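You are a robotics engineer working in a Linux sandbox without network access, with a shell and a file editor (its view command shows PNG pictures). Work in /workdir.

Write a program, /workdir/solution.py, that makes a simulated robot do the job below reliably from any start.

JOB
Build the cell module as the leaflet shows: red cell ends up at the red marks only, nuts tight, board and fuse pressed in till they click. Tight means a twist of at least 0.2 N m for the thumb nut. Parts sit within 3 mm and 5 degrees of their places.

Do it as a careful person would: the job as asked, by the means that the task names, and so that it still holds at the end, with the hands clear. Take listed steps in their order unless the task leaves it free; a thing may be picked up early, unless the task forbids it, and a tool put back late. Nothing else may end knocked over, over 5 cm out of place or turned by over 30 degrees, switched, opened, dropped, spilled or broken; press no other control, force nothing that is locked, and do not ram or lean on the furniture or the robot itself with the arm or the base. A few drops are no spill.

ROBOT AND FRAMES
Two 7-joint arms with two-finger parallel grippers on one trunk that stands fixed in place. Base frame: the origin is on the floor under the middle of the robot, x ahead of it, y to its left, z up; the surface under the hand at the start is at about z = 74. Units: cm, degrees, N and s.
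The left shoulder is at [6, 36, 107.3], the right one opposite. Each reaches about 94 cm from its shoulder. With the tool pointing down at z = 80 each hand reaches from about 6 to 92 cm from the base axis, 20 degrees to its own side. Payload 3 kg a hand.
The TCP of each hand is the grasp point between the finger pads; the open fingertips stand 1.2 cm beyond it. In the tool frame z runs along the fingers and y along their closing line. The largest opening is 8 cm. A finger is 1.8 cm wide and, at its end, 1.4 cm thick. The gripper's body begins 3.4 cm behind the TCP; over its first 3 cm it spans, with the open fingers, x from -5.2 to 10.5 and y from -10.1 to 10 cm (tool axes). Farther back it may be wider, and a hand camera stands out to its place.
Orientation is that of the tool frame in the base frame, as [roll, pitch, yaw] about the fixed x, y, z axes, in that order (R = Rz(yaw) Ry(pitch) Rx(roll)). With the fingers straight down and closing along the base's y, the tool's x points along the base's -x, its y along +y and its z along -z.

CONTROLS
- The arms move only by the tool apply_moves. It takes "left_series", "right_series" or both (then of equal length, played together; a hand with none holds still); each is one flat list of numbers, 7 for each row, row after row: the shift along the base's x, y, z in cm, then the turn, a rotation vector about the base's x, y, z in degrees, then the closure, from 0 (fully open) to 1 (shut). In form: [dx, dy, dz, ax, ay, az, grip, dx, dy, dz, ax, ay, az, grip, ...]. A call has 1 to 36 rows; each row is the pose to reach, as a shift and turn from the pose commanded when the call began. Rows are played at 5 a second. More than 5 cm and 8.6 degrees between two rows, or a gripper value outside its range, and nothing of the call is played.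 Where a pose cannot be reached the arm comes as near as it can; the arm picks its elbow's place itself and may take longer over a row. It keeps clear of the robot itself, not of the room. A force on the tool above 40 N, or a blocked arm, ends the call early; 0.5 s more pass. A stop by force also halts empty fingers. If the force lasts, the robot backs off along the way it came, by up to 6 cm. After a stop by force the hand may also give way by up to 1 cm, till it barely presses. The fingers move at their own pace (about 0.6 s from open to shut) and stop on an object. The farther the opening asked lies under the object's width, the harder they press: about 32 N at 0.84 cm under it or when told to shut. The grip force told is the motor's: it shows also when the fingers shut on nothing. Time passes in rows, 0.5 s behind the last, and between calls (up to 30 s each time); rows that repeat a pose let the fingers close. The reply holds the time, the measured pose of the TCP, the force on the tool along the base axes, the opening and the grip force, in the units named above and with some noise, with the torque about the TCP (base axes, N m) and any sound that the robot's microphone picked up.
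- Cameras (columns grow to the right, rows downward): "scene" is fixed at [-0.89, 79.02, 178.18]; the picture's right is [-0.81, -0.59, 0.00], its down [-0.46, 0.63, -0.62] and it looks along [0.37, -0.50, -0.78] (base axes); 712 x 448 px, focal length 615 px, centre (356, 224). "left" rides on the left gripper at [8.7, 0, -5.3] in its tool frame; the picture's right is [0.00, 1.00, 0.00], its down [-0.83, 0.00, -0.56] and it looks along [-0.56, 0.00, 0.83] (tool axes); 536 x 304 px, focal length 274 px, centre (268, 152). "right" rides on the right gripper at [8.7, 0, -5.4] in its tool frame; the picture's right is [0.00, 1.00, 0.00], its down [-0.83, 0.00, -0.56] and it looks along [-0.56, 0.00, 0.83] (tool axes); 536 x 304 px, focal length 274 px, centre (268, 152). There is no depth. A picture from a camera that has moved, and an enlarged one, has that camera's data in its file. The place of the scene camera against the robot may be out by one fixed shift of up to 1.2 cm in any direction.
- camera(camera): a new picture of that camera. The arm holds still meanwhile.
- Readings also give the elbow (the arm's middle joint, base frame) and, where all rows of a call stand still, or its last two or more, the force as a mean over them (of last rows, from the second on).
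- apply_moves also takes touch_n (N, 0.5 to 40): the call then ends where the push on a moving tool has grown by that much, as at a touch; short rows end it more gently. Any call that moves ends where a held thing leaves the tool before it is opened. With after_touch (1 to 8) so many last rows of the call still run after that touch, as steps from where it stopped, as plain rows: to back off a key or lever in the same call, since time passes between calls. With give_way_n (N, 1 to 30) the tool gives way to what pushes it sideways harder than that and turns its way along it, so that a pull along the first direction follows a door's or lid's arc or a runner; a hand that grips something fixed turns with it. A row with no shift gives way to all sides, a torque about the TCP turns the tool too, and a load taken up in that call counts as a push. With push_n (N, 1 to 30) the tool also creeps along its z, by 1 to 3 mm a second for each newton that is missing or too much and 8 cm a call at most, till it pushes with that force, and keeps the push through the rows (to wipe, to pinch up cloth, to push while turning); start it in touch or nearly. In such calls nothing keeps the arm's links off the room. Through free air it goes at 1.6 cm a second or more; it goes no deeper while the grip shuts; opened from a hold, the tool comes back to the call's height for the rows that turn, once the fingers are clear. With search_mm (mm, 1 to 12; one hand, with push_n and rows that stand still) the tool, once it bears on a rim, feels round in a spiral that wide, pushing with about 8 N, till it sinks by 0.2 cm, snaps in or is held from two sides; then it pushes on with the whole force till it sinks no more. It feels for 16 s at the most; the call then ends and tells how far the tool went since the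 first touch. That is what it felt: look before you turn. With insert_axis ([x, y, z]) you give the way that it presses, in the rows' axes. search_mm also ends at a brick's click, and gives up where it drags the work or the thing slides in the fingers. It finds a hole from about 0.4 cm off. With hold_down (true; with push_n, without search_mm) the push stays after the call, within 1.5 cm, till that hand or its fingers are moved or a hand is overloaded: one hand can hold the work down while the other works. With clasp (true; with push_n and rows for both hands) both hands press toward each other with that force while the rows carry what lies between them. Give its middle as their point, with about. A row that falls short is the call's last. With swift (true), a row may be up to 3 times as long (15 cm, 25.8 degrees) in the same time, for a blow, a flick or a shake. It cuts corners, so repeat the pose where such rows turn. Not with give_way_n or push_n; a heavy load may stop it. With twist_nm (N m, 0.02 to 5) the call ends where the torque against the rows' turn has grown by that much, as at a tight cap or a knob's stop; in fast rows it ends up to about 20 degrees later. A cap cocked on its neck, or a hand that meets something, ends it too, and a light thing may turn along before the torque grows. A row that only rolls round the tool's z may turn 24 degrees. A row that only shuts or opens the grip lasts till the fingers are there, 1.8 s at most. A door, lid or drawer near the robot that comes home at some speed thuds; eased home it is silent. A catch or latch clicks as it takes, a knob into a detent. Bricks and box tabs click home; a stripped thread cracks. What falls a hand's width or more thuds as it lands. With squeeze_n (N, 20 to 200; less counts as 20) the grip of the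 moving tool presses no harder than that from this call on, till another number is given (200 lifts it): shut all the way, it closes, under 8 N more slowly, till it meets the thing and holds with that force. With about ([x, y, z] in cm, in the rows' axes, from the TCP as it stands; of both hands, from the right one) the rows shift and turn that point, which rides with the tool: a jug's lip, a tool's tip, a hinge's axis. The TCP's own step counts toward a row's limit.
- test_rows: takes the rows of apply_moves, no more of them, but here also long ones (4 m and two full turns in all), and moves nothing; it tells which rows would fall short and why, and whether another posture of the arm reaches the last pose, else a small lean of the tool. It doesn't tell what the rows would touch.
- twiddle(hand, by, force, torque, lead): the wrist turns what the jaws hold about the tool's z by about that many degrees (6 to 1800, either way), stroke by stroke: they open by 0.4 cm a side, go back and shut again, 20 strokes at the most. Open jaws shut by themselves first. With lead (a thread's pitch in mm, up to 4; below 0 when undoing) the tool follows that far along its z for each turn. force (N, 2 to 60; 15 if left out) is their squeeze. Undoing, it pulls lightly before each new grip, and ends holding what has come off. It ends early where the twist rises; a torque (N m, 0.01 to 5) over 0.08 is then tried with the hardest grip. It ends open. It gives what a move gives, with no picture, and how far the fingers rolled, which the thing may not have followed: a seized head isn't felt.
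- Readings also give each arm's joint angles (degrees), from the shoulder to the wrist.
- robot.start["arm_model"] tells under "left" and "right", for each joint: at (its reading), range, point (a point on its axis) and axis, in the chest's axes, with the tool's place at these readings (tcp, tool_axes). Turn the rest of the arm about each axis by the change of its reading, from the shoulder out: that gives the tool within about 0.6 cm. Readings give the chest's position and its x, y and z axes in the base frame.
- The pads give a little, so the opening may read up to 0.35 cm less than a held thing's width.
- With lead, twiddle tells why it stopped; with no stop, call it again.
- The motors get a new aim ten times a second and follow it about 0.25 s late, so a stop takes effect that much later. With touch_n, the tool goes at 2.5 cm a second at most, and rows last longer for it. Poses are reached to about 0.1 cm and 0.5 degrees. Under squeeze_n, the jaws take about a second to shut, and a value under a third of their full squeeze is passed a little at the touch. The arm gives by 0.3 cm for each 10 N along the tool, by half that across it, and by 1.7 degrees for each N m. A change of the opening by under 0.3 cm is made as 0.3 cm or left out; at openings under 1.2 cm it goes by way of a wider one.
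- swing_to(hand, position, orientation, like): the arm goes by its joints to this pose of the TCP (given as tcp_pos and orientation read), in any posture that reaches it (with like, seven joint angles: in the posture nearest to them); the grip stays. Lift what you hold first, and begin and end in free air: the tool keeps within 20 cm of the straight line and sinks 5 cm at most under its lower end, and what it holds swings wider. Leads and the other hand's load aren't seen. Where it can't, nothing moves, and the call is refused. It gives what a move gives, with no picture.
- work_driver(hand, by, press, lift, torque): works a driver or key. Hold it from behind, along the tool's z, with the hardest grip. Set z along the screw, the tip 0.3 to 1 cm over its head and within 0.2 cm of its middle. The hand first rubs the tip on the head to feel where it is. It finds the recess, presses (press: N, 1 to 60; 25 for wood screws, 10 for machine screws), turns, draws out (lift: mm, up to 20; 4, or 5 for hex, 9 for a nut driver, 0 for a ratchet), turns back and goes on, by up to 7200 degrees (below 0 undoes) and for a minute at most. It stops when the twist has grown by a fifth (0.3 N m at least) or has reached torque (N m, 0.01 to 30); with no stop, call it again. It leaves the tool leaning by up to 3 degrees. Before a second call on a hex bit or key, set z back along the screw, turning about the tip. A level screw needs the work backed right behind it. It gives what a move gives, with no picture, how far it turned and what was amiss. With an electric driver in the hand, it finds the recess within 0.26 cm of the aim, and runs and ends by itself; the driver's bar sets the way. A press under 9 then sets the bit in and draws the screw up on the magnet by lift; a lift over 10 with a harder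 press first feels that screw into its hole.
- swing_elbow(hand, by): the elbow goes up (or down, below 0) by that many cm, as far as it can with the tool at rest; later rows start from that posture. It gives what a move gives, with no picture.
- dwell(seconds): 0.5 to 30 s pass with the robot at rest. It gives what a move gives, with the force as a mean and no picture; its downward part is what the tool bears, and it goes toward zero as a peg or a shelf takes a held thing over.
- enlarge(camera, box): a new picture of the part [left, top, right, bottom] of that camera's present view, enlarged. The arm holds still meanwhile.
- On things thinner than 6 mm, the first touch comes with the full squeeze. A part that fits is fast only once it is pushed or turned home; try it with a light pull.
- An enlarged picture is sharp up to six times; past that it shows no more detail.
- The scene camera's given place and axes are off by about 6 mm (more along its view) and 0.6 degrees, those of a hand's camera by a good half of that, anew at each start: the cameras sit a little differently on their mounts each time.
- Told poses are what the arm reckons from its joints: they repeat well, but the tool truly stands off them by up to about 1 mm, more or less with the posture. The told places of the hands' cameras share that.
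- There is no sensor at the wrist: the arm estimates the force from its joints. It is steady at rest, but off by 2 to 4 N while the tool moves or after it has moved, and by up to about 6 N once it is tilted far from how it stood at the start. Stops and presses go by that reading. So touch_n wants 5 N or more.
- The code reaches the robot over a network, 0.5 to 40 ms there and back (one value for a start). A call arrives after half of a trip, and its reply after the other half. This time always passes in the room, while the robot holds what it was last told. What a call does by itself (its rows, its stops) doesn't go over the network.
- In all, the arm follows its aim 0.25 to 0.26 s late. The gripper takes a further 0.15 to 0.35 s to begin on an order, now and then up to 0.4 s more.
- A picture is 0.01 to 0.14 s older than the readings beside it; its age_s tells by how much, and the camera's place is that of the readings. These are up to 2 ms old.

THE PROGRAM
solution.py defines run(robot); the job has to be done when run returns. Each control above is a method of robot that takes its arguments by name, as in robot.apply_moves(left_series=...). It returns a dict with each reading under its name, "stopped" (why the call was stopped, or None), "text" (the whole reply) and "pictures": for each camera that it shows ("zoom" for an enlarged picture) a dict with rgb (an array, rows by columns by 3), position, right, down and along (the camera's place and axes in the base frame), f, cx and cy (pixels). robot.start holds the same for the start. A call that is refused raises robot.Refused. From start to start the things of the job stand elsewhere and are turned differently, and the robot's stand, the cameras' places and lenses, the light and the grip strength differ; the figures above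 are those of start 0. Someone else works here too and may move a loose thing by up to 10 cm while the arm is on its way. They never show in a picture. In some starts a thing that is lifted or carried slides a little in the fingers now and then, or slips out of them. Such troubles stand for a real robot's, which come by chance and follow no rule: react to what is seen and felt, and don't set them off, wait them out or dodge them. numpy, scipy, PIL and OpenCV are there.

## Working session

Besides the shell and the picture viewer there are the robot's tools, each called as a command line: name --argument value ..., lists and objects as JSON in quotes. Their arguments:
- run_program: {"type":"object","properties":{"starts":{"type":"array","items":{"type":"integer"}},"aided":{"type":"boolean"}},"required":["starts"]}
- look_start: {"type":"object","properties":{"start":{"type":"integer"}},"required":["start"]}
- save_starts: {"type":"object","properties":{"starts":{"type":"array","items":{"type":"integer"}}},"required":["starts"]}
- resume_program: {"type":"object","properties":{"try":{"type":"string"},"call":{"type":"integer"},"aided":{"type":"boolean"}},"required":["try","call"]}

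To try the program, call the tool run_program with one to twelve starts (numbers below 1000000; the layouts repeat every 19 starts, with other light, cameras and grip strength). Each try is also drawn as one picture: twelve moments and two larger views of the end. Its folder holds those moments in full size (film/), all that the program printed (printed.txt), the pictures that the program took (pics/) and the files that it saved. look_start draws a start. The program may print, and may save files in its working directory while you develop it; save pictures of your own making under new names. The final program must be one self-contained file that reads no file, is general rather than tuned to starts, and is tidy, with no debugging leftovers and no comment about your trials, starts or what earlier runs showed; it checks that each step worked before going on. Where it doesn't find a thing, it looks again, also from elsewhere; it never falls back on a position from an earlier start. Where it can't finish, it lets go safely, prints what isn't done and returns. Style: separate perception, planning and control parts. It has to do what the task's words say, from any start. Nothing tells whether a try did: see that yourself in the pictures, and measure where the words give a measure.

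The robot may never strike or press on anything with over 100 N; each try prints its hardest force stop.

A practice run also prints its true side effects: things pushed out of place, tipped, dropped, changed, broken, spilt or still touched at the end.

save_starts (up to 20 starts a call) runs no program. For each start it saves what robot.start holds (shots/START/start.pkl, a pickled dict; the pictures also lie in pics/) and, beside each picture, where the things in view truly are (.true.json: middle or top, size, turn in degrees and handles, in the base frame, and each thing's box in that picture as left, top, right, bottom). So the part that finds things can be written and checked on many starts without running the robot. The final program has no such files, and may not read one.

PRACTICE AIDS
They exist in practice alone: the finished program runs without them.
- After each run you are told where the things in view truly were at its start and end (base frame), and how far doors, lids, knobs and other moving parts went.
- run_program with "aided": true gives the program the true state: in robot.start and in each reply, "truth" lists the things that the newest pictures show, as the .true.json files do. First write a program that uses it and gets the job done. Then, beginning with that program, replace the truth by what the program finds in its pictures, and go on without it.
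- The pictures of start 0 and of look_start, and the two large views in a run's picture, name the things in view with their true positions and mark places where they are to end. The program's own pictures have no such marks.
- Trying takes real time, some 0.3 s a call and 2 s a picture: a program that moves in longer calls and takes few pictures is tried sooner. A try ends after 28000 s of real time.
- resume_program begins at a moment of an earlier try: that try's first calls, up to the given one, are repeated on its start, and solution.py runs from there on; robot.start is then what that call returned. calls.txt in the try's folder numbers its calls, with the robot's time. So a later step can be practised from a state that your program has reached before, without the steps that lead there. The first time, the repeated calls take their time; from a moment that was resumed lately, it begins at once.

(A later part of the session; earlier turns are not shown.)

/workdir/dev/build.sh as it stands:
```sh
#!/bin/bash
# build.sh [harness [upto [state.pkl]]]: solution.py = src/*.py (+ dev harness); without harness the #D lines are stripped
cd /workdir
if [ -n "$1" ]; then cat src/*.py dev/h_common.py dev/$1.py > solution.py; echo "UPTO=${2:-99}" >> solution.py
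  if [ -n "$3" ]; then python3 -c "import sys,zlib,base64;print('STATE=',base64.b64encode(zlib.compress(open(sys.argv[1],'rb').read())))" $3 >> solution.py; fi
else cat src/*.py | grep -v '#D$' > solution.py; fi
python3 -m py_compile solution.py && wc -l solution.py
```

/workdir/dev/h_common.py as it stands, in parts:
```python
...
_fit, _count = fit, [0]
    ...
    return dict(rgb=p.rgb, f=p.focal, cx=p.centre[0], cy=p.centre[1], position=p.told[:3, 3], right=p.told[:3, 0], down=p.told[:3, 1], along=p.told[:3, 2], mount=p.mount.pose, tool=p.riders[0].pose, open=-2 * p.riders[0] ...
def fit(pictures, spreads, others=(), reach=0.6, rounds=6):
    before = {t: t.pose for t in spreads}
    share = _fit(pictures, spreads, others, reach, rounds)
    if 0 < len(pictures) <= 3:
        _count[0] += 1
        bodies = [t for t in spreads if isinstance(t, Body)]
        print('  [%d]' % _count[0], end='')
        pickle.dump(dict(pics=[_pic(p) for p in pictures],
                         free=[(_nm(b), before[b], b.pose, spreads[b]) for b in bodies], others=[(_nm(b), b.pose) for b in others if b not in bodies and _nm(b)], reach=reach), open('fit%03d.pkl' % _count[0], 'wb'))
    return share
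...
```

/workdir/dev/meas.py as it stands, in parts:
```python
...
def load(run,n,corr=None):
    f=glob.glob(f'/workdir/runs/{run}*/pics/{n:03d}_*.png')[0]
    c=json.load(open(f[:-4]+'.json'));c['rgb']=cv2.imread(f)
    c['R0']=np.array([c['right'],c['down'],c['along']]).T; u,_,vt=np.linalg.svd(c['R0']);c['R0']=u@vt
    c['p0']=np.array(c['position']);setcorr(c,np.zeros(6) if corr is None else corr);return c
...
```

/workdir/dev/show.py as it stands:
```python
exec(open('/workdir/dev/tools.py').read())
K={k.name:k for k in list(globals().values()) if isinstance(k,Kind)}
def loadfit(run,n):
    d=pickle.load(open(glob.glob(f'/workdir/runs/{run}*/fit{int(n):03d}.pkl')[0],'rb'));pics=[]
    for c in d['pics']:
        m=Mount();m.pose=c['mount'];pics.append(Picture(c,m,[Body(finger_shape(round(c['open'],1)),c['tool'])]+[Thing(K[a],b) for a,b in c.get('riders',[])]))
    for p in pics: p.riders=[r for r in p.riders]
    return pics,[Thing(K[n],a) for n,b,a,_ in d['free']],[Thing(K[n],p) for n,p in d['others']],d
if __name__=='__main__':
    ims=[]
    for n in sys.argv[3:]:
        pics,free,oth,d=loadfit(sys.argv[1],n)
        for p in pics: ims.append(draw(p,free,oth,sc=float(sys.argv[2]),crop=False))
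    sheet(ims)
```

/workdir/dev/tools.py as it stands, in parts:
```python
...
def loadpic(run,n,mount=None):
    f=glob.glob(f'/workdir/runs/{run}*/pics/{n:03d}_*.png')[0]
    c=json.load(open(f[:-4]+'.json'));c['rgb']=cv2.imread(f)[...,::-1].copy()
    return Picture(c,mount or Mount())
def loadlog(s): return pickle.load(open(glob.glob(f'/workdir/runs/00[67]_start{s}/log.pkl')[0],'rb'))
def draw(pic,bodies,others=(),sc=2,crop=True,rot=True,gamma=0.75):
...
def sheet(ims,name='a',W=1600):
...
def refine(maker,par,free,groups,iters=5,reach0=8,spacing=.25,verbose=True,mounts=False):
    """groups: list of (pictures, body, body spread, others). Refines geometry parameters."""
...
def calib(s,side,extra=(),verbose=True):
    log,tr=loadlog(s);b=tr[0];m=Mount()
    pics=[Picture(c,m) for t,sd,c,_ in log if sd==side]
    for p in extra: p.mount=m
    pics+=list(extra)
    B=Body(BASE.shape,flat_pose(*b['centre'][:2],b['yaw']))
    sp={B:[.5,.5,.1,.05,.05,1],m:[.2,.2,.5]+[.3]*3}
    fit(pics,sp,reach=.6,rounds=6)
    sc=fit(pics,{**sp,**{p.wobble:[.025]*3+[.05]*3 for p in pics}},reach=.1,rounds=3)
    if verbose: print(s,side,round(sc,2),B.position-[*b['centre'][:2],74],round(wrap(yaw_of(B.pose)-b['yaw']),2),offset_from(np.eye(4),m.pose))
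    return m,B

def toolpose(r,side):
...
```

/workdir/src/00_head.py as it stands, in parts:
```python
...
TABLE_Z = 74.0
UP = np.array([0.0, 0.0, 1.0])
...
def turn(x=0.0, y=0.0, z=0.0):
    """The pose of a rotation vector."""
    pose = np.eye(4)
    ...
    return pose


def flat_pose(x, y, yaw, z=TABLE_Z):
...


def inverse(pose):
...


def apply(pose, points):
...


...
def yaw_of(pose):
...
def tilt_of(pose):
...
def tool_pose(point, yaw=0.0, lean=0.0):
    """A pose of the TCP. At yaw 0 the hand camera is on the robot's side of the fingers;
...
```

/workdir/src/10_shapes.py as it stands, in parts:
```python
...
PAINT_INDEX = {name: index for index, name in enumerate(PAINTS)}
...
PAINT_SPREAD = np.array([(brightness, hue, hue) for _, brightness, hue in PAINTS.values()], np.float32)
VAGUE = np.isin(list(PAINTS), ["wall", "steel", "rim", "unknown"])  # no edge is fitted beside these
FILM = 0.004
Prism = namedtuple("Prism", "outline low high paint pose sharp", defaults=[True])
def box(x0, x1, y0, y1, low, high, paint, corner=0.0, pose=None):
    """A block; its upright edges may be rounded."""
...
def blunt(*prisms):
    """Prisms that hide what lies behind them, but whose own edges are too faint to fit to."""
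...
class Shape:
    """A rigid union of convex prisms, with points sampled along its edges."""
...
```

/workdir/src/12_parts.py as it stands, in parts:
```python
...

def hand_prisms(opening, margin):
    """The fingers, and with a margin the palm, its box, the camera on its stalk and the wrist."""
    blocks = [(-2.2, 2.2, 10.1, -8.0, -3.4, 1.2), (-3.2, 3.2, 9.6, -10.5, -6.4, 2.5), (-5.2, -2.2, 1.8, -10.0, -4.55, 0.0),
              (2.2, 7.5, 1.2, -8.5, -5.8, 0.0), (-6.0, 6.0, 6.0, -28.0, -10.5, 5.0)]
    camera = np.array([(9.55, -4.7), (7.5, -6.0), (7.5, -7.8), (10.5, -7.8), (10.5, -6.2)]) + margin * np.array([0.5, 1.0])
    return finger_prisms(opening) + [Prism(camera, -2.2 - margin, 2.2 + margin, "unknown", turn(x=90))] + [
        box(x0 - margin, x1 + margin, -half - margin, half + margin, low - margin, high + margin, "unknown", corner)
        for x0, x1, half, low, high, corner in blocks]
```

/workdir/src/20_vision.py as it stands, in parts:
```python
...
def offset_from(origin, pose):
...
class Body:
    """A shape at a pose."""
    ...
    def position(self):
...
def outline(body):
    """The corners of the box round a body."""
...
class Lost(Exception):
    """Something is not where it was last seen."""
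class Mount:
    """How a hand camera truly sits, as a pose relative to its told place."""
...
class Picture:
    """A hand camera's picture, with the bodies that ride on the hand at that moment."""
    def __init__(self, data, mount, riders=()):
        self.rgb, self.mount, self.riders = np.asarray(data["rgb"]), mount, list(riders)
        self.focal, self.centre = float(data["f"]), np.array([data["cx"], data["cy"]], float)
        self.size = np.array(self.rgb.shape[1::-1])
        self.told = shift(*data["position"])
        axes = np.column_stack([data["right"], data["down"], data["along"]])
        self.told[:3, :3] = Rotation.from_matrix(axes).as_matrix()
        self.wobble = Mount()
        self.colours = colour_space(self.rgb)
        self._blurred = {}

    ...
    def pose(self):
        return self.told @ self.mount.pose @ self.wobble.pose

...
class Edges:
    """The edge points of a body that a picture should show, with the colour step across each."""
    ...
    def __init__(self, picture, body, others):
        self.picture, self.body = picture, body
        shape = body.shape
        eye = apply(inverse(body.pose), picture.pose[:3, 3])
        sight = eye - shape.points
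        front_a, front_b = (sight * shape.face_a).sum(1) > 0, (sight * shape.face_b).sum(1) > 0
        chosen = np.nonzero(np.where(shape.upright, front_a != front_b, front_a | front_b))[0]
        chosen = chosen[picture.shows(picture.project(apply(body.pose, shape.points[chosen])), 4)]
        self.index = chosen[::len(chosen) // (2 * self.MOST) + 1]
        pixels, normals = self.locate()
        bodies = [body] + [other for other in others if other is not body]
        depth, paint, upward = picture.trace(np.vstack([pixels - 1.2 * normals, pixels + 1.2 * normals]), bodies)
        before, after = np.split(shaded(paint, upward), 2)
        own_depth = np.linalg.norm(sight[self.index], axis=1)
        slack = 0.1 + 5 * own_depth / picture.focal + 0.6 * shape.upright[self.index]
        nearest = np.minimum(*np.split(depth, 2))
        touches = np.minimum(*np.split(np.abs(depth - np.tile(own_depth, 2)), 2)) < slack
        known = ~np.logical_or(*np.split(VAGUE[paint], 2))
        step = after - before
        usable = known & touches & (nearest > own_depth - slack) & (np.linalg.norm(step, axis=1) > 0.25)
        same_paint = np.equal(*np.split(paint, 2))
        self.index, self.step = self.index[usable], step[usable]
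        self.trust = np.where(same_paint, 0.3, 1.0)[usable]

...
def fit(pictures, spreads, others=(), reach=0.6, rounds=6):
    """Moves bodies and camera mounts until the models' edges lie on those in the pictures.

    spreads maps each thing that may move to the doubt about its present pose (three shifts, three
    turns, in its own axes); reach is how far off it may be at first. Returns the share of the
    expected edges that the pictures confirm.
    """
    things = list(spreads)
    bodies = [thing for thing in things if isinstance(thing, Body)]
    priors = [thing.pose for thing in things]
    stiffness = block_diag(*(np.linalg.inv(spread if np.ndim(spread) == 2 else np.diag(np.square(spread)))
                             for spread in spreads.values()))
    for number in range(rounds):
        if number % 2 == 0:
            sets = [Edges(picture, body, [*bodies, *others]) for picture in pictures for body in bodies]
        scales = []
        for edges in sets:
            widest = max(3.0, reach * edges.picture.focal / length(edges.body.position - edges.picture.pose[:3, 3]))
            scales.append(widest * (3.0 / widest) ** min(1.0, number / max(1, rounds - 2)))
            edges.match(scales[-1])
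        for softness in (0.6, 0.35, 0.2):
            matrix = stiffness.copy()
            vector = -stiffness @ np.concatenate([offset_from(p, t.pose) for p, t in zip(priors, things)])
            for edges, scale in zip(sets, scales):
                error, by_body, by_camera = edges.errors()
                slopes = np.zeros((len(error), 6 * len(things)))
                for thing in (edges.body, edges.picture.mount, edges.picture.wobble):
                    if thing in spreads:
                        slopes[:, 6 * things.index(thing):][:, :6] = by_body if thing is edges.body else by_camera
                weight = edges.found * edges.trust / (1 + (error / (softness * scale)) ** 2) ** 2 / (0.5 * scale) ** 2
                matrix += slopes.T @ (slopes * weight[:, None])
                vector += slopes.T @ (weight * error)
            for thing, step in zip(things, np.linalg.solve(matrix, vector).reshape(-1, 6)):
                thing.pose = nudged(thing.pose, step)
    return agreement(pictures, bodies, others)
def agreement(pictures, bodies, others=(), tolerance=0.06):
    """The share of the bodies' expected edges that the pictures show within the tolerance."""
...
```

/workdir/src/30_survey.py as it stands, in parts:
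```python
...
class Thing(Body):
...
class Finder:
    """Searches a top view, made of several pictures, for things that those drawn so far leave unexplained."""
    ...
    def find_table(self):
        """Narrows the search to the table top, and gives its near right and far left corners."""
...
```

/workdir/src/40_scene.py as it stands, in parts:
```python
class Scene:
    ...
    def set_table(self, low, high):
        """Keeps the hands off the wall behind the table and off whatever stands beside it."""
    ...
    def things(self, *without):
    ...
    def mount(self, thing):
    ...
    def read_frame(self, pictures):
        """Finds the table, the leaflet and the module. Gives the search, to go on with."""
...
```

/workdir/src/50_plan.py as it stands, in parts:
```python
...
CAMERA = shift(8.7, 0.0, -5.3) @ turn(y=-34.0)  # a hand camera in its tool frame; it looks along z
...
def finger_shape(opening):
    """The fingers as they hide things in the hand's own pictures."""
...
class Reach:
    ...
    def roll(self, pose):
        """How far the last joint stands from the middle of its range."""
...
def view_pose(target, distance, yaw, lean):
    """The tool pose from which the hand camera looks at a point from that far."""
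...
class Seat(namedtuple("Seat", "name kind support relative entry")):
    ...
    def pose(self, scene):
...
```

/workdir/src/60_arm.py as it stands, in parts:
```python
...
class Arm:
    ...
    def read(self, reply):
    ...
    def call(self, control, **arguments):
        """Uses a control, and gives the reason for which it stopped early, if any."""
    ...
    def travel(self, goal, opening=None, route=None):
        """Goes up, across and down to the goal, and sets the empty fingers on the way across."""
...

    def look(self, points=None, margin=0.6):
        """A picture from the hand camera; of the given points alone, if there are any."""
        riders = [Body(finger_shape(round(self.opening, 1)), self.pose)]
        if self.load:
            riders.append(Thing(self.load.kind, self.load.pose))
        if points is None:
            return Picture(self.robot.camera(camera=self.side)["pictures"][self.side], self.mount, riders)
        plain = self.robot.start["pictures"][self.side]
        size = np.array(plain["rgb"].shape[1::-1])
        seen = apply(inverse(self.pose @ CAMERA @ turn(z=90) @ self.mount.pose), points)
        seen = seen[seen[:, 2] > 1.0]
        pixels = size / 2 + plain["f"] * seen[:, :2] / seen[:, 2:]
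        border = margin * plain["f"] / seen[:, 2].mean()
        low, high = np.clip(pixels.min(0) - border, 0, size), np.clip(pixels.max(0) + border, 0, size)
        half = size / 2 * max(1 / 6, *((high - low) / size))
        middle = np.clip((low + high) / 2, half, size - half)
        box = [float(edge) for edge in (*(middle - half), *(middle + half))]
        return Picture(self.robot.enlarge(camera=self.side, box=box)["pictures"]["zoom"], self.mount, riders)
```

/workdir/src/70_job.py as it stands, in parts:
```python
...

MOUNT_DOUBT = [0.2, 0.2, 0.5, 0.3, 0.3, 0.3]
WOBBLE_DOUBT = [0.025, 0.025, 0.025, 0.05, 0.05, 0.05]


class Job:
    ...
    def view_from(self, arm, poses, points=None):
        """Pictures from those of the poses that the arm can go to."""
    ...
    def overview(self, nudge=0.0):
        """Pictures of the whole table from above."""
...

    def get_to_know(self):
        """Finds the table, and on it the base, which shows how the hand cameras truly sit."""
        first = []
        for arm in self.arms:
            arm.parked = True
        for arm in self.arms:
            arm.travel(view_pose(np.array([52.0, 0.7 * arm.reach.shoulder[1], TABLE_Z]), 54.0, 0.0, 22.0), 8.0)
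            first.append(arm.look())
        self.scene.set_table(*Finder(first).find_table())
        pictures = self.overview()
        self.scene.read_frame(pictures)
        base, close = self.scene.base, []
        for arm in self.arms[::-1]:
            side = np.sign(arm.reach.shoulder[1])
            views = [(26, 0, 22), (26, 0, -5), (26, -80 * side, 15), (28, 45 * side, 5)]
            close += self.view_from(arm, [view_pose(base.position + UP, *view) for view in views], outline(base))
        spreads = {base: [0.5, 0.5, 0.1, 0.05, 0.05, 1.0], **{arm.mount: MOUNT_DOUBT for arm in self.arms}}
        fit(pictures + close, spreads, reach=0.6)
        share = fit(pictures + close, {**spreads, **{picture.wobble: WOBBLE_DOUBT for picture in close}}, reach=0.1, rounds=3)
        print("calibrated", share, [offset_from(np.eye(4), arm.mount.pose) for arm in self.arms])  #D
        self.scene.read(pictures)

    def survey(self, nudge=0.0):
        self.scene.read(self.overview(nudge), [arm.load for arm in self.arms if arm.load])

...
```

View /workdir/v/a.png

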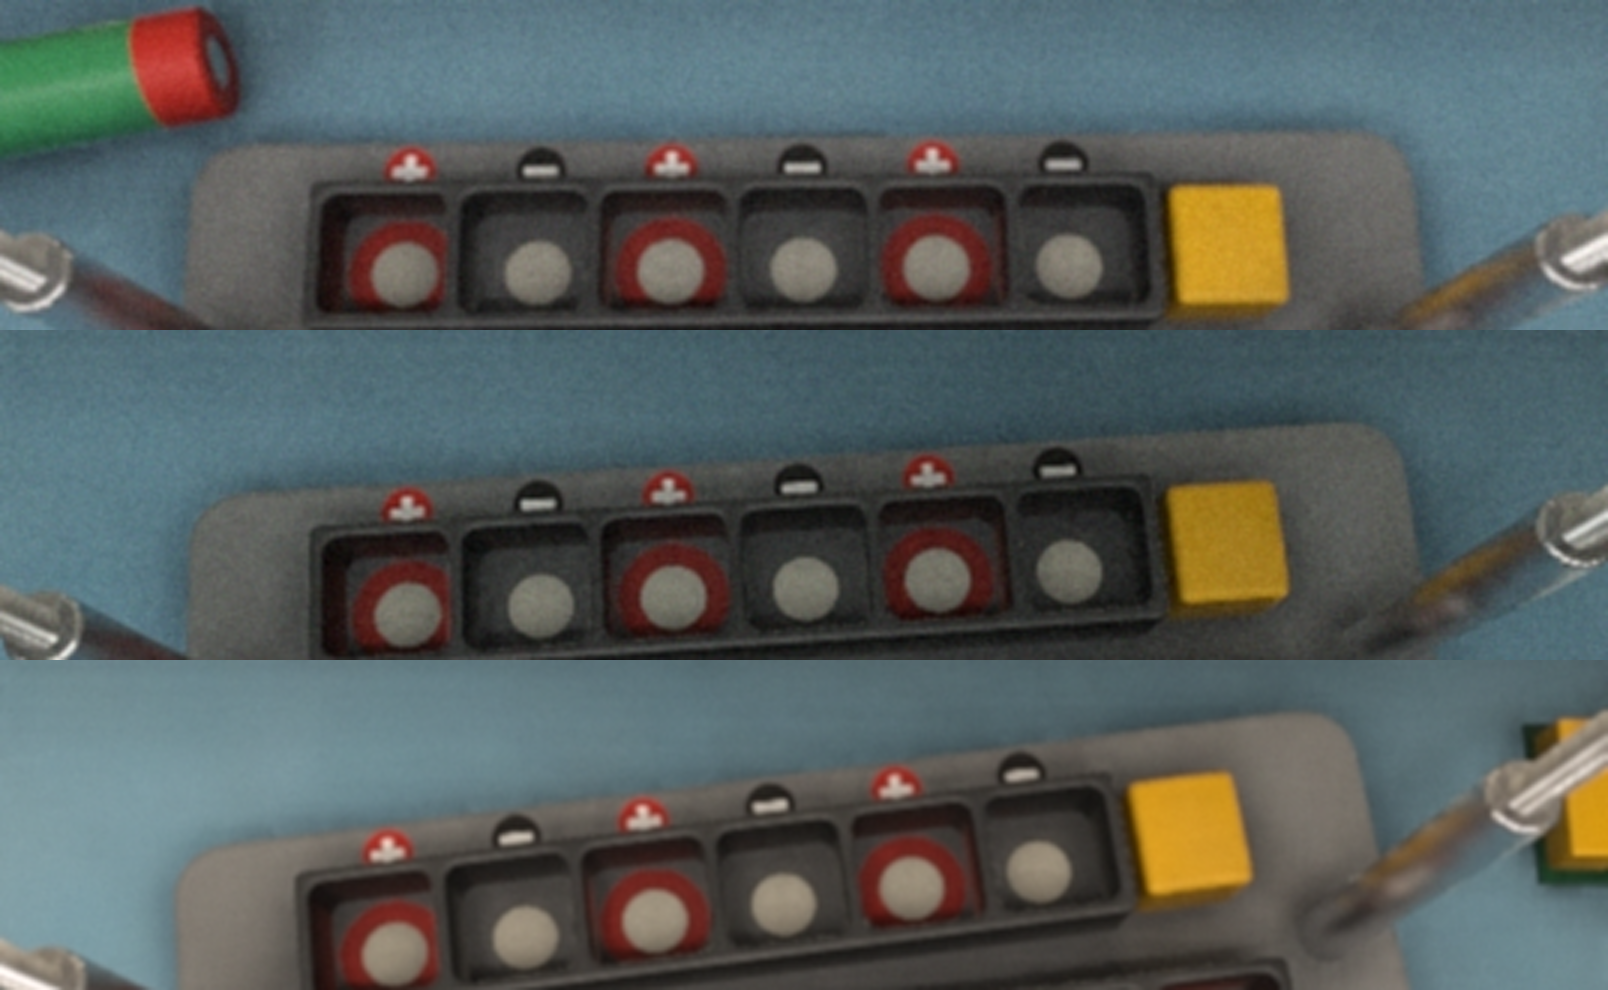

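```bash
cd /workdir; cat > /tmp/t.py <<'EOF'
import sys;__name__='x'
exec(open('/workdir/dev/show.py').read())
for n in range(1,16):
    pics,free,oth,d=loadfit('013_start4',n);p=pics[0]
    print(n,offset_from(p.riders[0].pose@CAMERA@turn(z=90),p.told))
print(offset_from(np.eye(4),p.mount.pose))
print(open(glob.glob('/workdir/runs/013_start4/pics/07*.json')[0]).read())
EOF
python3 /tmp/t.py; ls runs/013_start4/pics | head -40 | tr '\n' ' '; grep -n "keys\|age_s" -r runs/00*/printed.txt | head -5 | cut -c1-600
```

```text
1 [ 0.089  0.167 -0.026 -0.269  0.013  0.002]
2 [ 0.15   0.123 -0.019 -0.255 -0.076  0.063]
3 [ 0.162  0.11  -0.052 -0.258 -0.053  0.042]
4 [ 0.15   0.147 -0.035 -0.179 -0.017  0.087]
5 [ 0.138  0.167 -0.002 -0.224 -0.037 -0.002]
6 [ 0.162  0.159 -0.037 -0.194 -0.053 -0.021]
7 [ 0.139  0.116 -0.038 -0.202 -0.053  0.098]
8 [ 0.143  0.183 -0.015 -0.178 -0.092  0.054]
9 [ 0.16   0.169  0.012 -0.238 -0.067  0.028]
10 [ 0.148  0.167 -0.027 -0.26   0.036  0.016]
11 [ 0.148  0.144 -0.03  -0.253 -0.027  0.048]
12 [ 0.154  0.116 -0.014 -0.192 -0.032  0.089]
13 [ 0.142  0.169 -0.018 -0.241 -0.072  0.053]
14 [ 0.15   0.14  -0.032 -0.196 -0.083  0.07 ]
15 [ 0.143  0.136 -0.03  -0.191 -0.04   0.069]
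[ 0.113 -0.174 -0.409 -0.2   -0.489 -0.055]
{"position": [63.23, -1.31, 98.2], "right": [0.9979, 0.0646, 0.0013], "down": [0.0528, -0.8258, 0.5614], "along": [0.0373, -0.5602, -0.8275], "f": 354.5, "cx": 188.6, "cy": 197.0, "age_s": 0.015}
000_left.json 000_left.png 000_right.json 000_right.png 000_scene.json 000_scene.png 003_left.json 003_left.png 006_right.json 006_right.png 012_left.json 012_left.png 015_left.json 015_left.png 019_left.json 019_left.png 025_right.json 025_right.png 028_right.json 028_right.png 031_right.json 031_right.png 035_zoom.json 035_zoom.png 039_zoom.json 039_zoom.png 042_zoom.json 042_zoom.png 046_zoom.json 046_zoom.png 052_zoom.json 052_zoom.png 055_zoom.json 055_zoom.png 059_zoom.json 059_zoom.png 062_zoom.json 062_zoom.png 067_left.json 067_left.png runs/003_start1/printed.txt:22:dict_keys(['stopped', 'text', 'time_s', 'left_tcp_pos', 'left_orientation', 'left_wrist_force', 'left_moment', 'left_grip_width', 'left_finger_force', 'left_joint angles', 'left_elbow', 'right_tcp_pos', 'right_orientation', 'right_wrist_force', 'right_moment', 'right_grip_width', 'right_finger_force', 'right_joint angles', 'right_elbow', "right joints allow a turn about the tool's z of", 'chest position', 'chest axes', 'truth', 'pictures']) dict_keys([])
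runs/003_start1/printed.txt:24:3.58 times; it has an f, cx and cy of its own {'position': array([4.4840e+01, 7.0000e-02, 1.1171e+02]), 'right': array([-0.0016,  1.    ,  0.0019]), 'down': array([ 6.539e-01, -5.000e-04,  7.565e-01]), 'along': array([ 0.7565,  0.0024, -0.6539]), 'f': 978.0, 'cx': -132.6, 'cy': -135.9, 'age_s': 0.071, 'rgb': (304, 536, 3)}
runs/009_start1/printed.txt:33:{'position': array([ 41.37,  19.25, 114.79]), 'right': array([-1.e-03,  1.e+00,  3.e-04]), 'down': array([8.264e-01, 7.000e-04, 5.632e-01]), 'along': array([ 5.632e-01,  8.000e-04, -8.264e-01]), 'f': 273.5, 'cx': 268.0, 'cy': 152.0, 'age_s': 0.086}
```

```bash
cd /workdir; grep calibrated runs/013*/printed.txt; cat > /tmp/t.py <<'EOF'
exec(open('/workdir/dev/tools.py').read())
ims=[]
for r,n in (('013_start4',12),('013_start4',25),('013_start13',15),('012',12)):
    p=loadpic(r,n);im=p.rgb[::-1,::-1,::-1][:100]
    ims.append(cv2.resize(im,None,fx=3,fy=3,interpolation=cv2.INTER_CUBIC))
sheet(ims,W=1700)
EOF
python3 /tmp/t.py
```

```text
runs/013_start13/printed.txt:calibrated 0.67991087450652 [array([ 0.07, -0.39, -0.15,  0.02, -0.02,  0.1 ]), array([-0.11, -0.29, -0.42, -0.11,  0.11,  0.11])]
runs/013_start4/printed.txt:calibrated 0.6410472183263206 [array([ 0.11, -0.17, -0.41, -0.2 , -0.49, -0.05]), array([ 0.12,  0.29,  0.65,  0.13,  0.34, -0.33])]
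```

View /workdir/v/a.png

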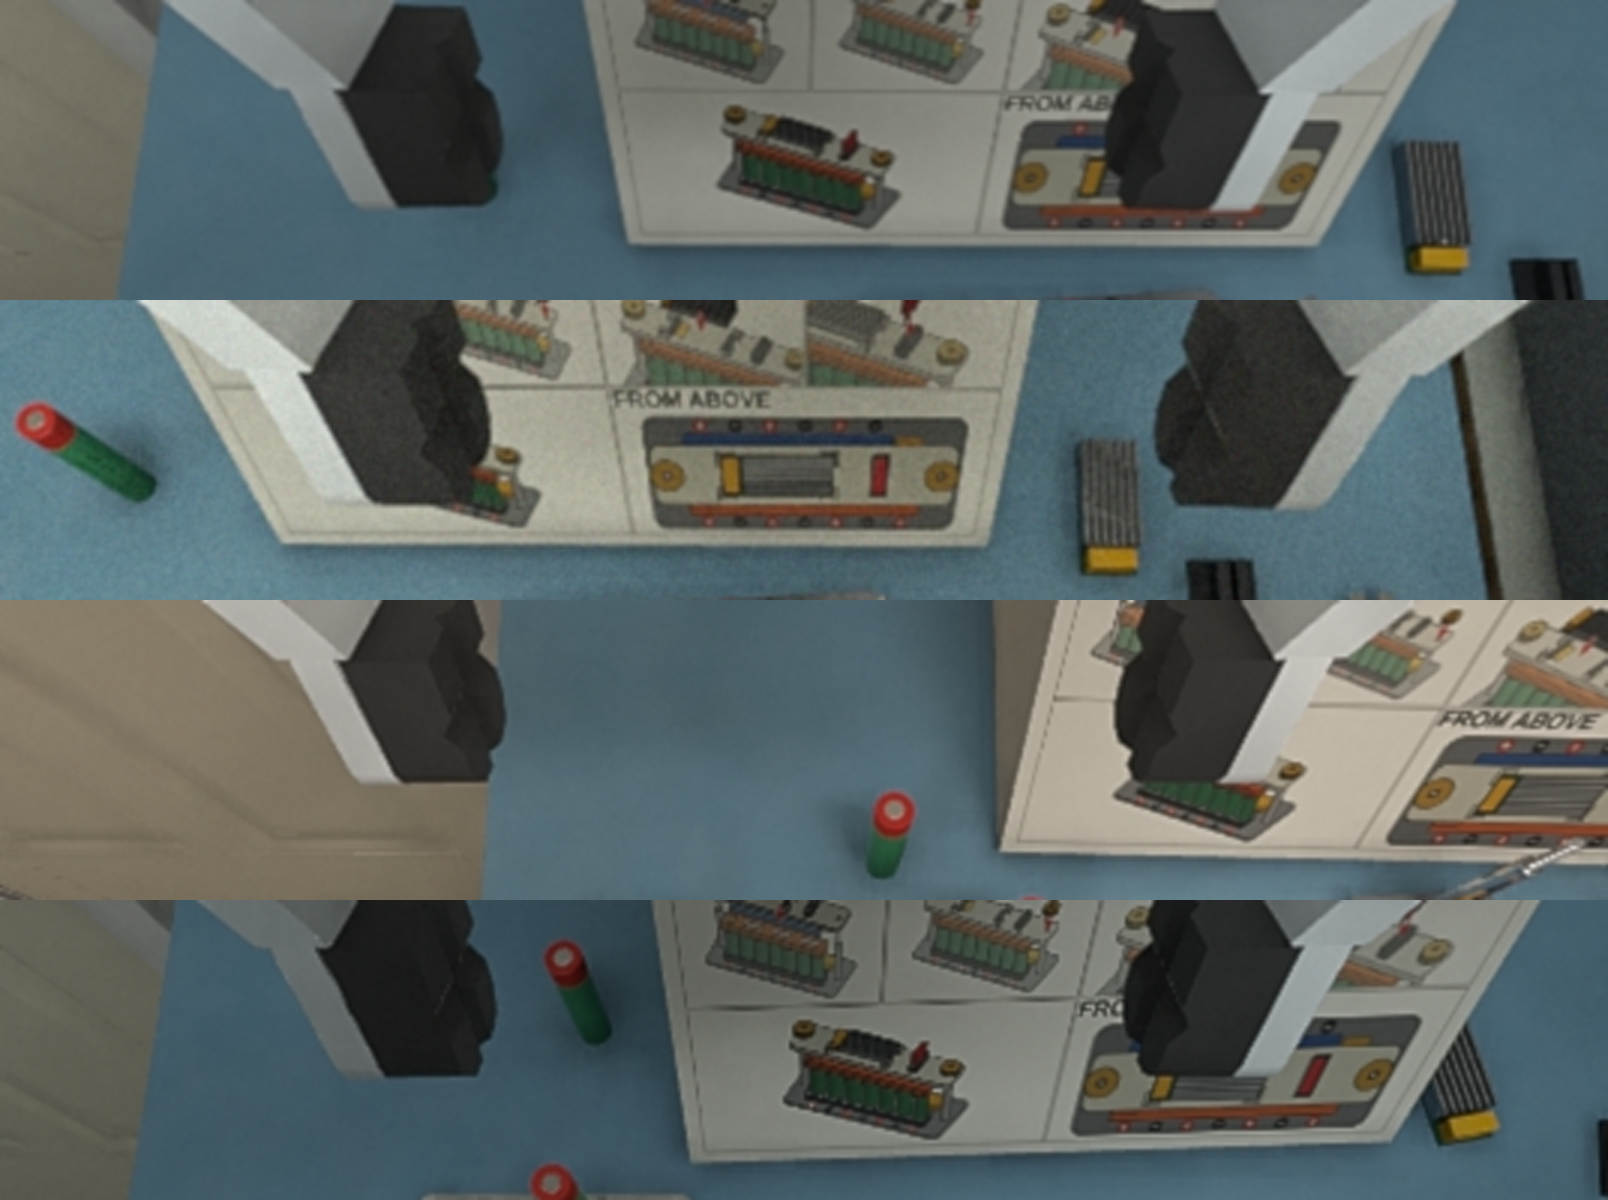

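```bash
cd /workdir; cat > dev/t_fing.py <<'EOF'
exec(open('/workdir/dev/tools.py').read())
def mk(x,w,z0,z1):
    root=np.array([(w,z0),(w+.9,-3.4),(6.6,-3.4),(6.6,-2.2),(5.4,-.5)]);P=[]
    for s in (1,-1):
        P+=[box(-x,x,*sorted((s*4.4,s*w)),z0,z1,'black'),*blunt(box(-x,x,*sorted((s*3.9,s*4.4)),z0,z1,'black'),box(-x,x,*sorted((s*w,s*5.4)),z0,z1,'white'),
            Prism(root,-x,x,'white',turn(z=90*s)@turn(x=90)))]
    return P
par=dict(x=.88,w=4.95,z0=-.5,z1=1.2)
if not os.path.exists('/tmp/cal.pkl'):
    pickle.dump({(s,sd):calib(s,sd,verbose=False)[0].pose for s in range(19) for sd in('left','right')},open('/tmp/cal.pkl','wb'))
C=pickle.load(open('/tmp/cal.pkl','rb'));G=[]
print('mount mean/std',np.mean([offset_from(np.eye(4),m) for m in C.values()],0),np.std([offset_from(np.eye(4),m) for m in C.values()],0))
for (s,sd),mp in C.items():
    log,_=loadlog(s);m=Mount();m.pose=mp
    for t,side,c,r in [x for x in log if x[0]=='s' and x[1]==sd][:2]:
        G.append(([Picture(c,m)],Body(None,toolpose(r,sd)),[1e-4]*6,[]))
refine(mk,par,['w','z0','z1'],G,iters=6,reach0=8,spacing=.08)
O=[]
for p,b,_,_ in G:
    t=b.pose;sh=fit(p,{b:[.3,.3,.3,.01,.01,.01]},reach=.2);O.append([*offset_from(t,b.pose)[:3],sh])
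O=np.array(O);print(O.mean(0),O.std(0),'repeat',(O[::2]-O[1::2]).std(0)/2**.5)
sheet([draw(G[k][0][0],[G[k][1]],sc=3) for k in range(0,70,9)],W=1700)
EOF
time python3 dev/t_fing.py
```

```text
mount mean/std [-0.015 -0.091 -0.016 -0.114 -0.01  -0.044] [0.174 0.213 0.451 0.25  0.229 0.256]
{'x': 0.88, 'w': 4.938, 'z0': -0.412, 'z1': 1.068} med err 1.37
[ 0.023 -0.012 -0.006  0.859] [0.088 0.095 0.109 0.093] repeat [0.024 0.02  0.019 0.059]
real	0m23.104s
user	0m30.833s
sys	0m1.098s
```

View /workdir/v/a.png

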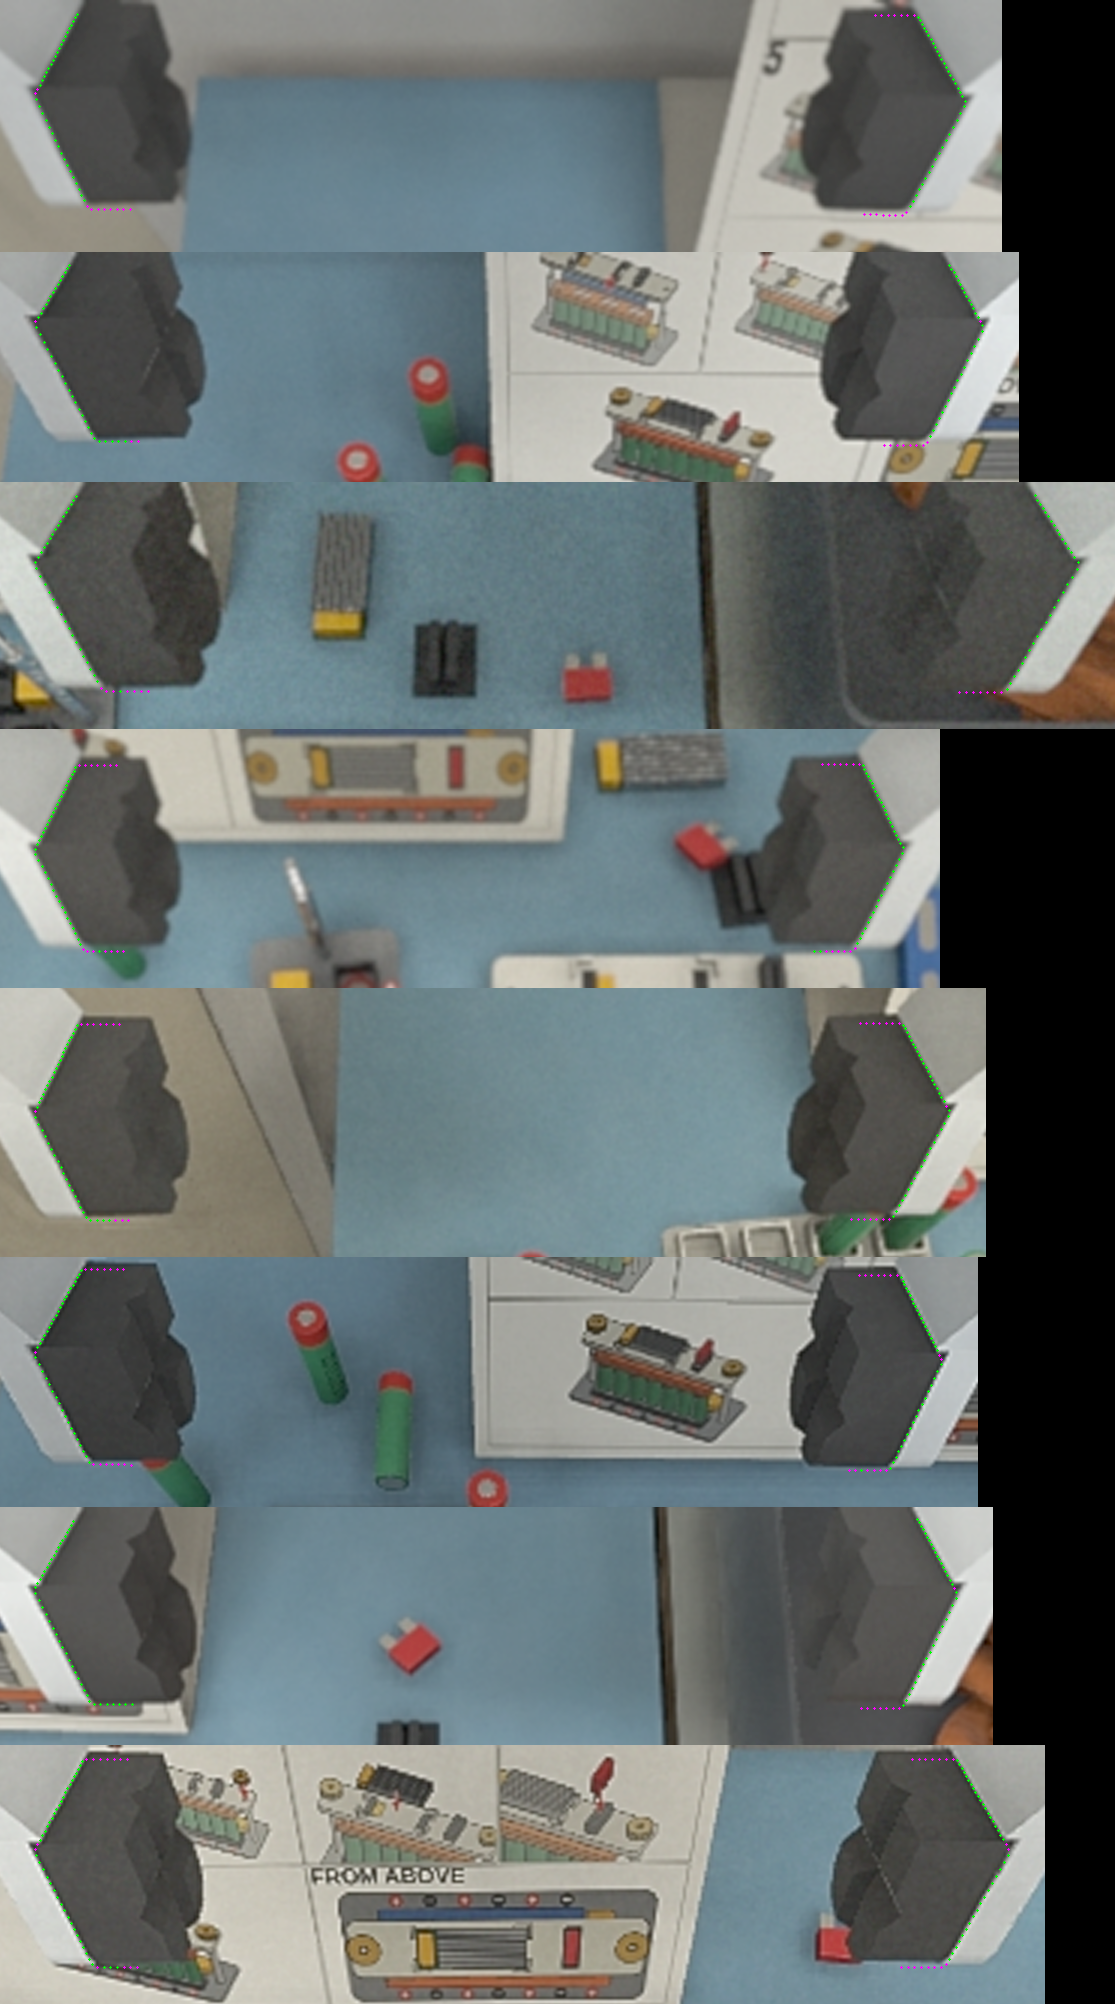

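```bash
cd /workdir; python3 - <<'EOF'
s=open('dev/t_fing.py').read()
s=s.replace("def mk(x,w,z0,z1):","def mk(x,w,z0,z1,xf):").replace("box(-x,x,","box(-xf,x,").replace("Prism(root,-x,x,'white',turn(z=90*s)@turn(x=90))","Prism(root,-.9,.88,'white',turn(z=90*s)@turn(x=90))")
s=s.replace("par=dict(x=.88,w=4.95,z0=-.5,z1=1.2)","par=dict(x=.88,w=4.94,z0=-.42,z1=1.0,xf=1.0)").replace("[1e-4]*6","[.03]*3+[1e-4]*3")
s=s.replace("refine(mk,par,['w','z0','z1'],G,iters=6,reach0=8,spacing=.08)","T0=[g[1].pose for g in G]\nrefine(mk,par,['w','z0','z1','xf'],G,iters=7,reach0=8,spacing=.08)\nfor g,t in zip(G,T0): g[1].pose=t").replace("range(0,70,9)],W=1700","range(0,70,18)],W=1700")
open('dev/t_fing.py','w').write(s)
EOF
python3 dev/t_fing.py
```

```text
mount mean/std [-0.015 -0.091 -0.016 -0.114 -0.01  -0.044] [0.174 0.213 0.451 0.25  0.229 0.256]
{'x': 0.88, 'w': 4.96, 'z0': -0.391, 'z1': 1.027, 'xf': 1.078} med err 0.17
[ 0.    -0.013  0.002  0.954] [0.086 0.096 0.105 0.076] repeat [0.03  0.021 0.023 0.079]
```

```bash
cd /workdir; python3 - <<'EOF'
def sub(f,a,b):
    s=open(f).read();assert s.count(a)==1,(f,a,s.count(a));open(f,'w').write(s.replace(a,b))
sub('src/12_parts.py','''def hand_prisms(''','''def pad_prisms():
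    """The black pads of the wide open fingers and their white backs, as the hand's own camera sees them."""
    root = np.array([(4.96, -0.39), (5.86, -3.4), (6.6, -3.4), (6.6, -2.2), (5.4, -0.39)])
    prisms = []
    for side in (1, -1):
        inner, pad, back = (box(-1.08, 0.88, *sorted((side * y0, side * y1)), -0.39, 1.03, paint)
                            for y0, y1, paint in ((3.9, 4.4, "black"), (4.4, 4.96, "black"), (4.96, 5.4, "white")))
        prisms += [pad, *blunt(inner, back, Prism(root, -0.9, 0.88, "white", turn(z=90 * side) @ turn(x=90)))]
    return prisms


def hand_prisms(''')
sub('src/20_vision.py','def fit(pictures, spreads, others=(), reach=0.6, rounds=6):','def fit(pictures, spreads, others=(), reach=0.6, rounds=6, gauges=()):')
sub('src/20_vision.py','''reach is how far off it may be at first. Returns the share of the
    expected edges that the pictures confirm.''','''reach is how far off it may be at first. gauges are further pictures,
    each with a body whose pose is known. Returns the share of the expected edges that the pictures confirm.''')
sub('src/20_vision.py','''for body in bodies]
        scales''','''for body in bodies]
            sets += [Edges(picture, body, ()) for picture, body in gauges]
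        scales''')
sub('src/20_vision.py','''        known = ~np.logical_or(*np.split(VAGUE[paint], 2))
        step = after - before
''','''        step = after - before
        vague, unknown = (np.logical_or(*np.split(flags, 2)) for flags in (VAGUE[paint], paint == PAINT_INDEX["unknown"]))
        known = ~vague | (~unknown & (np.linalg.norm(step[:, 1:], axis=1) > 0.35))
''')
sub('src/10_shapes.py','# no edge is fitted beside these','# only strong hues show an edge beside these')
sub('dev/h_common.py','def fit(pictures, spreads, others=(), reach=0.6, rounds=6):','def fit(pictures, spreads, others=(), reach=0.6, rounds=6, **k):')
sub('dev/h_common.py','_fit(pictures, spreads, others, reach, rounds)','_fit(pictures, spreads, others, reach, rounds, **k)')
s=open('src/60_arm.py').read()
a=s.index('    def look(');s=s[:a]+'''    def window(self, points, margin):
        """The part of the camera's view that holds the points, with a margin in cm round them."""
        plain = self.robot.start["pictures"][self.side]
        size = np.array(plain["rgb"].shape[1::-1])
        seen = apply(inverse(self.pose @ CAMERA @ turn(z=90) @ self.mount.pose), points)
        seen[:, 2] = np.maximum(seen[:, 2], 1.0)
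        pixels = size / 2 + plain["f"] * seen[:, :2] / seen[:, 2:]
        border = margin * plain["f"] / seen[:, 2].mean()
        low, high = np.clip(pixels.min(0) - border, 0, size), np.clip(pixels.max(0) + border, 0, size)
        half = size / 2 * max(1 / 6, *((high - low) / size))
        middle = np.clip((low + high) / 2, half, size - half)
        return [float(edge) for edge in (*(middle - half), *(middle + half))]

    def look(self, points=None, margin=0.6):
        """A picture from the hand camera; of the given points alone, if there are any."""
        if points is None:
            self.call("camera", camera=self.side)
        else:
            self.call("enlarge", camera=self.side, box=self.window(points, margin))
        riders = [Body(finger_shape(round(self.opening, 1)), self.pose)]
        if self.load:
            riders.append(Thing(self.load.kind, self.load.pose))
        return Picture(self.reply["pictures"][self.side if points is None else "zoom"], self.mount, riders)
'''
open('src/60_arm.py','w').write(s)
s=open('src/70_job.py').read()
a=s.index('    def get_to_know');b=s.index('    def survey');s=s[:a]+'''    def calibrate(self, arm):
        """Finds how the hand camera truly sits, from its own fingers and from the base while the wrist turns over it."""
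        base, pictures, gauges = self.scene.base, [], []
        spot = base.position + 17.0 * UP
        easy = -arm.reach.roll(tool_pose(spot))
        for spin in (-100, 0, 100):
            for picture in self.view_from(arm, [tool_pose(spot, easy + spin)], outline(base)):
                pictures.append(picture)
                gauges.append((arm.look(), Body(PADS, arm.pose)))
                gauges[-1][0].riders.clear()
        spreads = {base: [0.5, 0.5, 0.1, 0.1, 0.1, 1.0], arm.mount: MOUNT_DOUBT}
        fit(pictures, spreads, self.scene.things(), reach=0.7, rounds=8, gauges=gauges)
        share = fit(pictures, spreads, self.scene.things(), reach=0.1, rounds=3, gauges=gauges)
        print("calibrated", arm.side, len(pictures), "%.2f" % share, [round(agreement([p], [b]), 2) for p, b in gauges], offset_from(np.eye(4), arm.mount.pose), base.position, yaw_of(base.pose), tilt_of(base.pose))  #D
        base.pose = flat_pose(*base.position[:2], yaw_of(base.pose))
        if len(pictures) < 2 or share < 0.4:
            raise Lost("the base")

    def get_to_know(self):
        """Finds the table, and on it the base, calibrates the hand cameras and finds everything else."""
        first = []
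        for arm in self.arms:
            arm.parked = True
        for arm in self.arms:
            arm.travel(view_pose(np.array([52.0, 0.7 * arm.reach.shoulder[1], TABLE_Z]), 54.0, 0.0, 22.0), 8.0)
            first.append(arm.look())
        self.scene.set_table(*Finder(first).find_table())
        pictures = self.overview()
        self.scene.read_frame(pictures)
        for arm in self.arms[::-1]:
            self.calibrate(arm)
        self.scene.read(pictures)

'''+s[b:]
s=s.replace('''MOUNT_DOUBT = [0.2, 0.2, 0.5, 0.3, 0.3, 0.3]
WOBBLE_DOUBT = [0.025, 0.025, 0.025, 0.05, 0.05, 0.05]
''','''MOUNT_DOUBT = [0.2, 0.2, 0.5, 0.3, 0.3, 0.3]
PADS = Shape(pad_prisms(), spacing=0.08)
''')
open('src/70_job.py','w').write(s)
sub('src/20_vision.py','''        self.wobble = Mount()
''','')
sub('src/20_vision.py',' @ self.wobble.pose','')
sub('src/20_vision.py','(edges.body, edges.picture.mount, edges.picture.wobble)','(edges.body, edges.picture.mount)')
sub('dev/tools.py',"sc=fit(pics,{**sp,**{p.wobble:[.025]*3+[.05]*3 for p in pics}},reach=.1,rounds=3)","sc=fit(pics,sp,reach=.1,rounds=3)")
EOF
dev/build.sh h2 16
```

```text
1739 solution.py
```

run_program --starts '[4]' --aided true

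```text
start 4: the program crashed; ended at 2 s after 3 calls; force stops 0; side effects: none; picture: runs/014_start4/film.png
truly, at the start (base frame, cm): battery base middle [65.0, -2.4, 79.4], turned -86.0 degrees; battery cell middle [58.2, 27.6, 77.9], turned 97.0 degrees; battery cell middle [48.8, 22.3, 77.9], turned 144.0 degrees; battery cell middle [63.7, 24.2, 77.9], turned -169.0 degrees; battery cell middle [53.2, 26.9, 77.9], turned -122.0 degrees; battery cell middle [47.8, 30.3, 77.9], turned -75.0 degrees; battery cell middle [59.2, 19.6, 77.9], turned -28.0 degrees; battery cell middle [51.4, 9.9, 77.5], turned 143.0 degrees; battery cell middle [77.1, 31.4, 77.5], turned -56.0 degrees; battery cell middle [49.3, 18.4, 77.9], turned 113.0 degrees; battery cell middle [64.2, 20.3, 77.9], turned 160.0 degrees; battery cell middle [53.7, 23.0, 77.9], turned -153.0 degrees; battery cell middle [48.3, 26.3, 77.9], turned -106.0 degrees; battery cell middle [57.7, 31.5, 77.9], turned -59.0 degrees; long contact strip middle [43.9, -15.6, 74.7], turned -92.0 degrees; short contact strip middle [54.0, -27.7, 74.7], turned 109.0 degrees
truly, at the end (base frame, cm): battery base middle [65.0, -2.4, 79.4], turned -86.0 degrees; battery cell middle [58.2, 27.6, 77.9], turned 97.0 degrees; battery cell middle [48.8, 22.3, 77.9], turned 144.0 degrees; battery cell middle [63.7, 24.2, 77.9], turned -169.0 degrees; battery cell middle [53.2, 26.9, 77.9], turned -122.0 degrees; battery cell middle [47.8, 30.3, 77.9], turned -75.0 degrees; battery cell middle [59.2, 19.6, 77.9], turned -28.0 degrees; battery cell middle [51.4, 9.9, 77.5], turned 143.0 degrees; battery cell middle [77.1, 31.4, 77.5], turned -56.0 degrees; battery cell middle [49.3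, 18.4, 77.9], turned 113.0 degrees; battery cell middle [64.2, 20.3, 77.9], turned 160.0 degrees; battery cell middle [53.7, 23.0, 77.9], turned -153.0 degrees; battery cell middle [48.3, 26.3, 77.9], turned -106.0 degrees; battery cell middle [57.7, 31.5, 77.9], turned -59.0 degrees; long contact strip middle [43.9, -15.6, 74.7], turned -92.0 degrees; short contact strip middle [54.0, -27.7, 74.7], turned 109.0 degrees
Traceback (most recent call last):
  File "solution.py", line 1732, in run
    t0=time.time();robot,job,done=begin(robot)
                                  ~~~~~^^^^^^^
  File "solution.py", line 1722, in begin
    job.get_to_know(); save_state(job, robot, 0)
    ~~~~~~~~~~~~~~~^^
  File "solution.py", line 1517, in get_to_know
    first.append(arm.look())
                 ~~~~~~~~^^
  File "solution.py", line 1436, in look
    self.call("camera", camera=self.side)
    ~~~~~~~~~^^^^^^^^^^^^^^^^^^^^^^^^^^^^
  File "solution.py", line 1351, in call
    self.read(getattr(self.robot, control)(**arguments))
    ~~~~~~~~~^^^^^^^^^^^^^^^^^^^^^^^^^^^^^^^^^^^^^^^^^^^
  File "solution.py", line 1343, in read
    self.pose = shift(*reply[f"{self.side}_tcp_pos"])
                       ~~~~~^^^^^^^^^^^^^^^^^^^^^^^^
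KeyError: 'left_tcp_pos'
```

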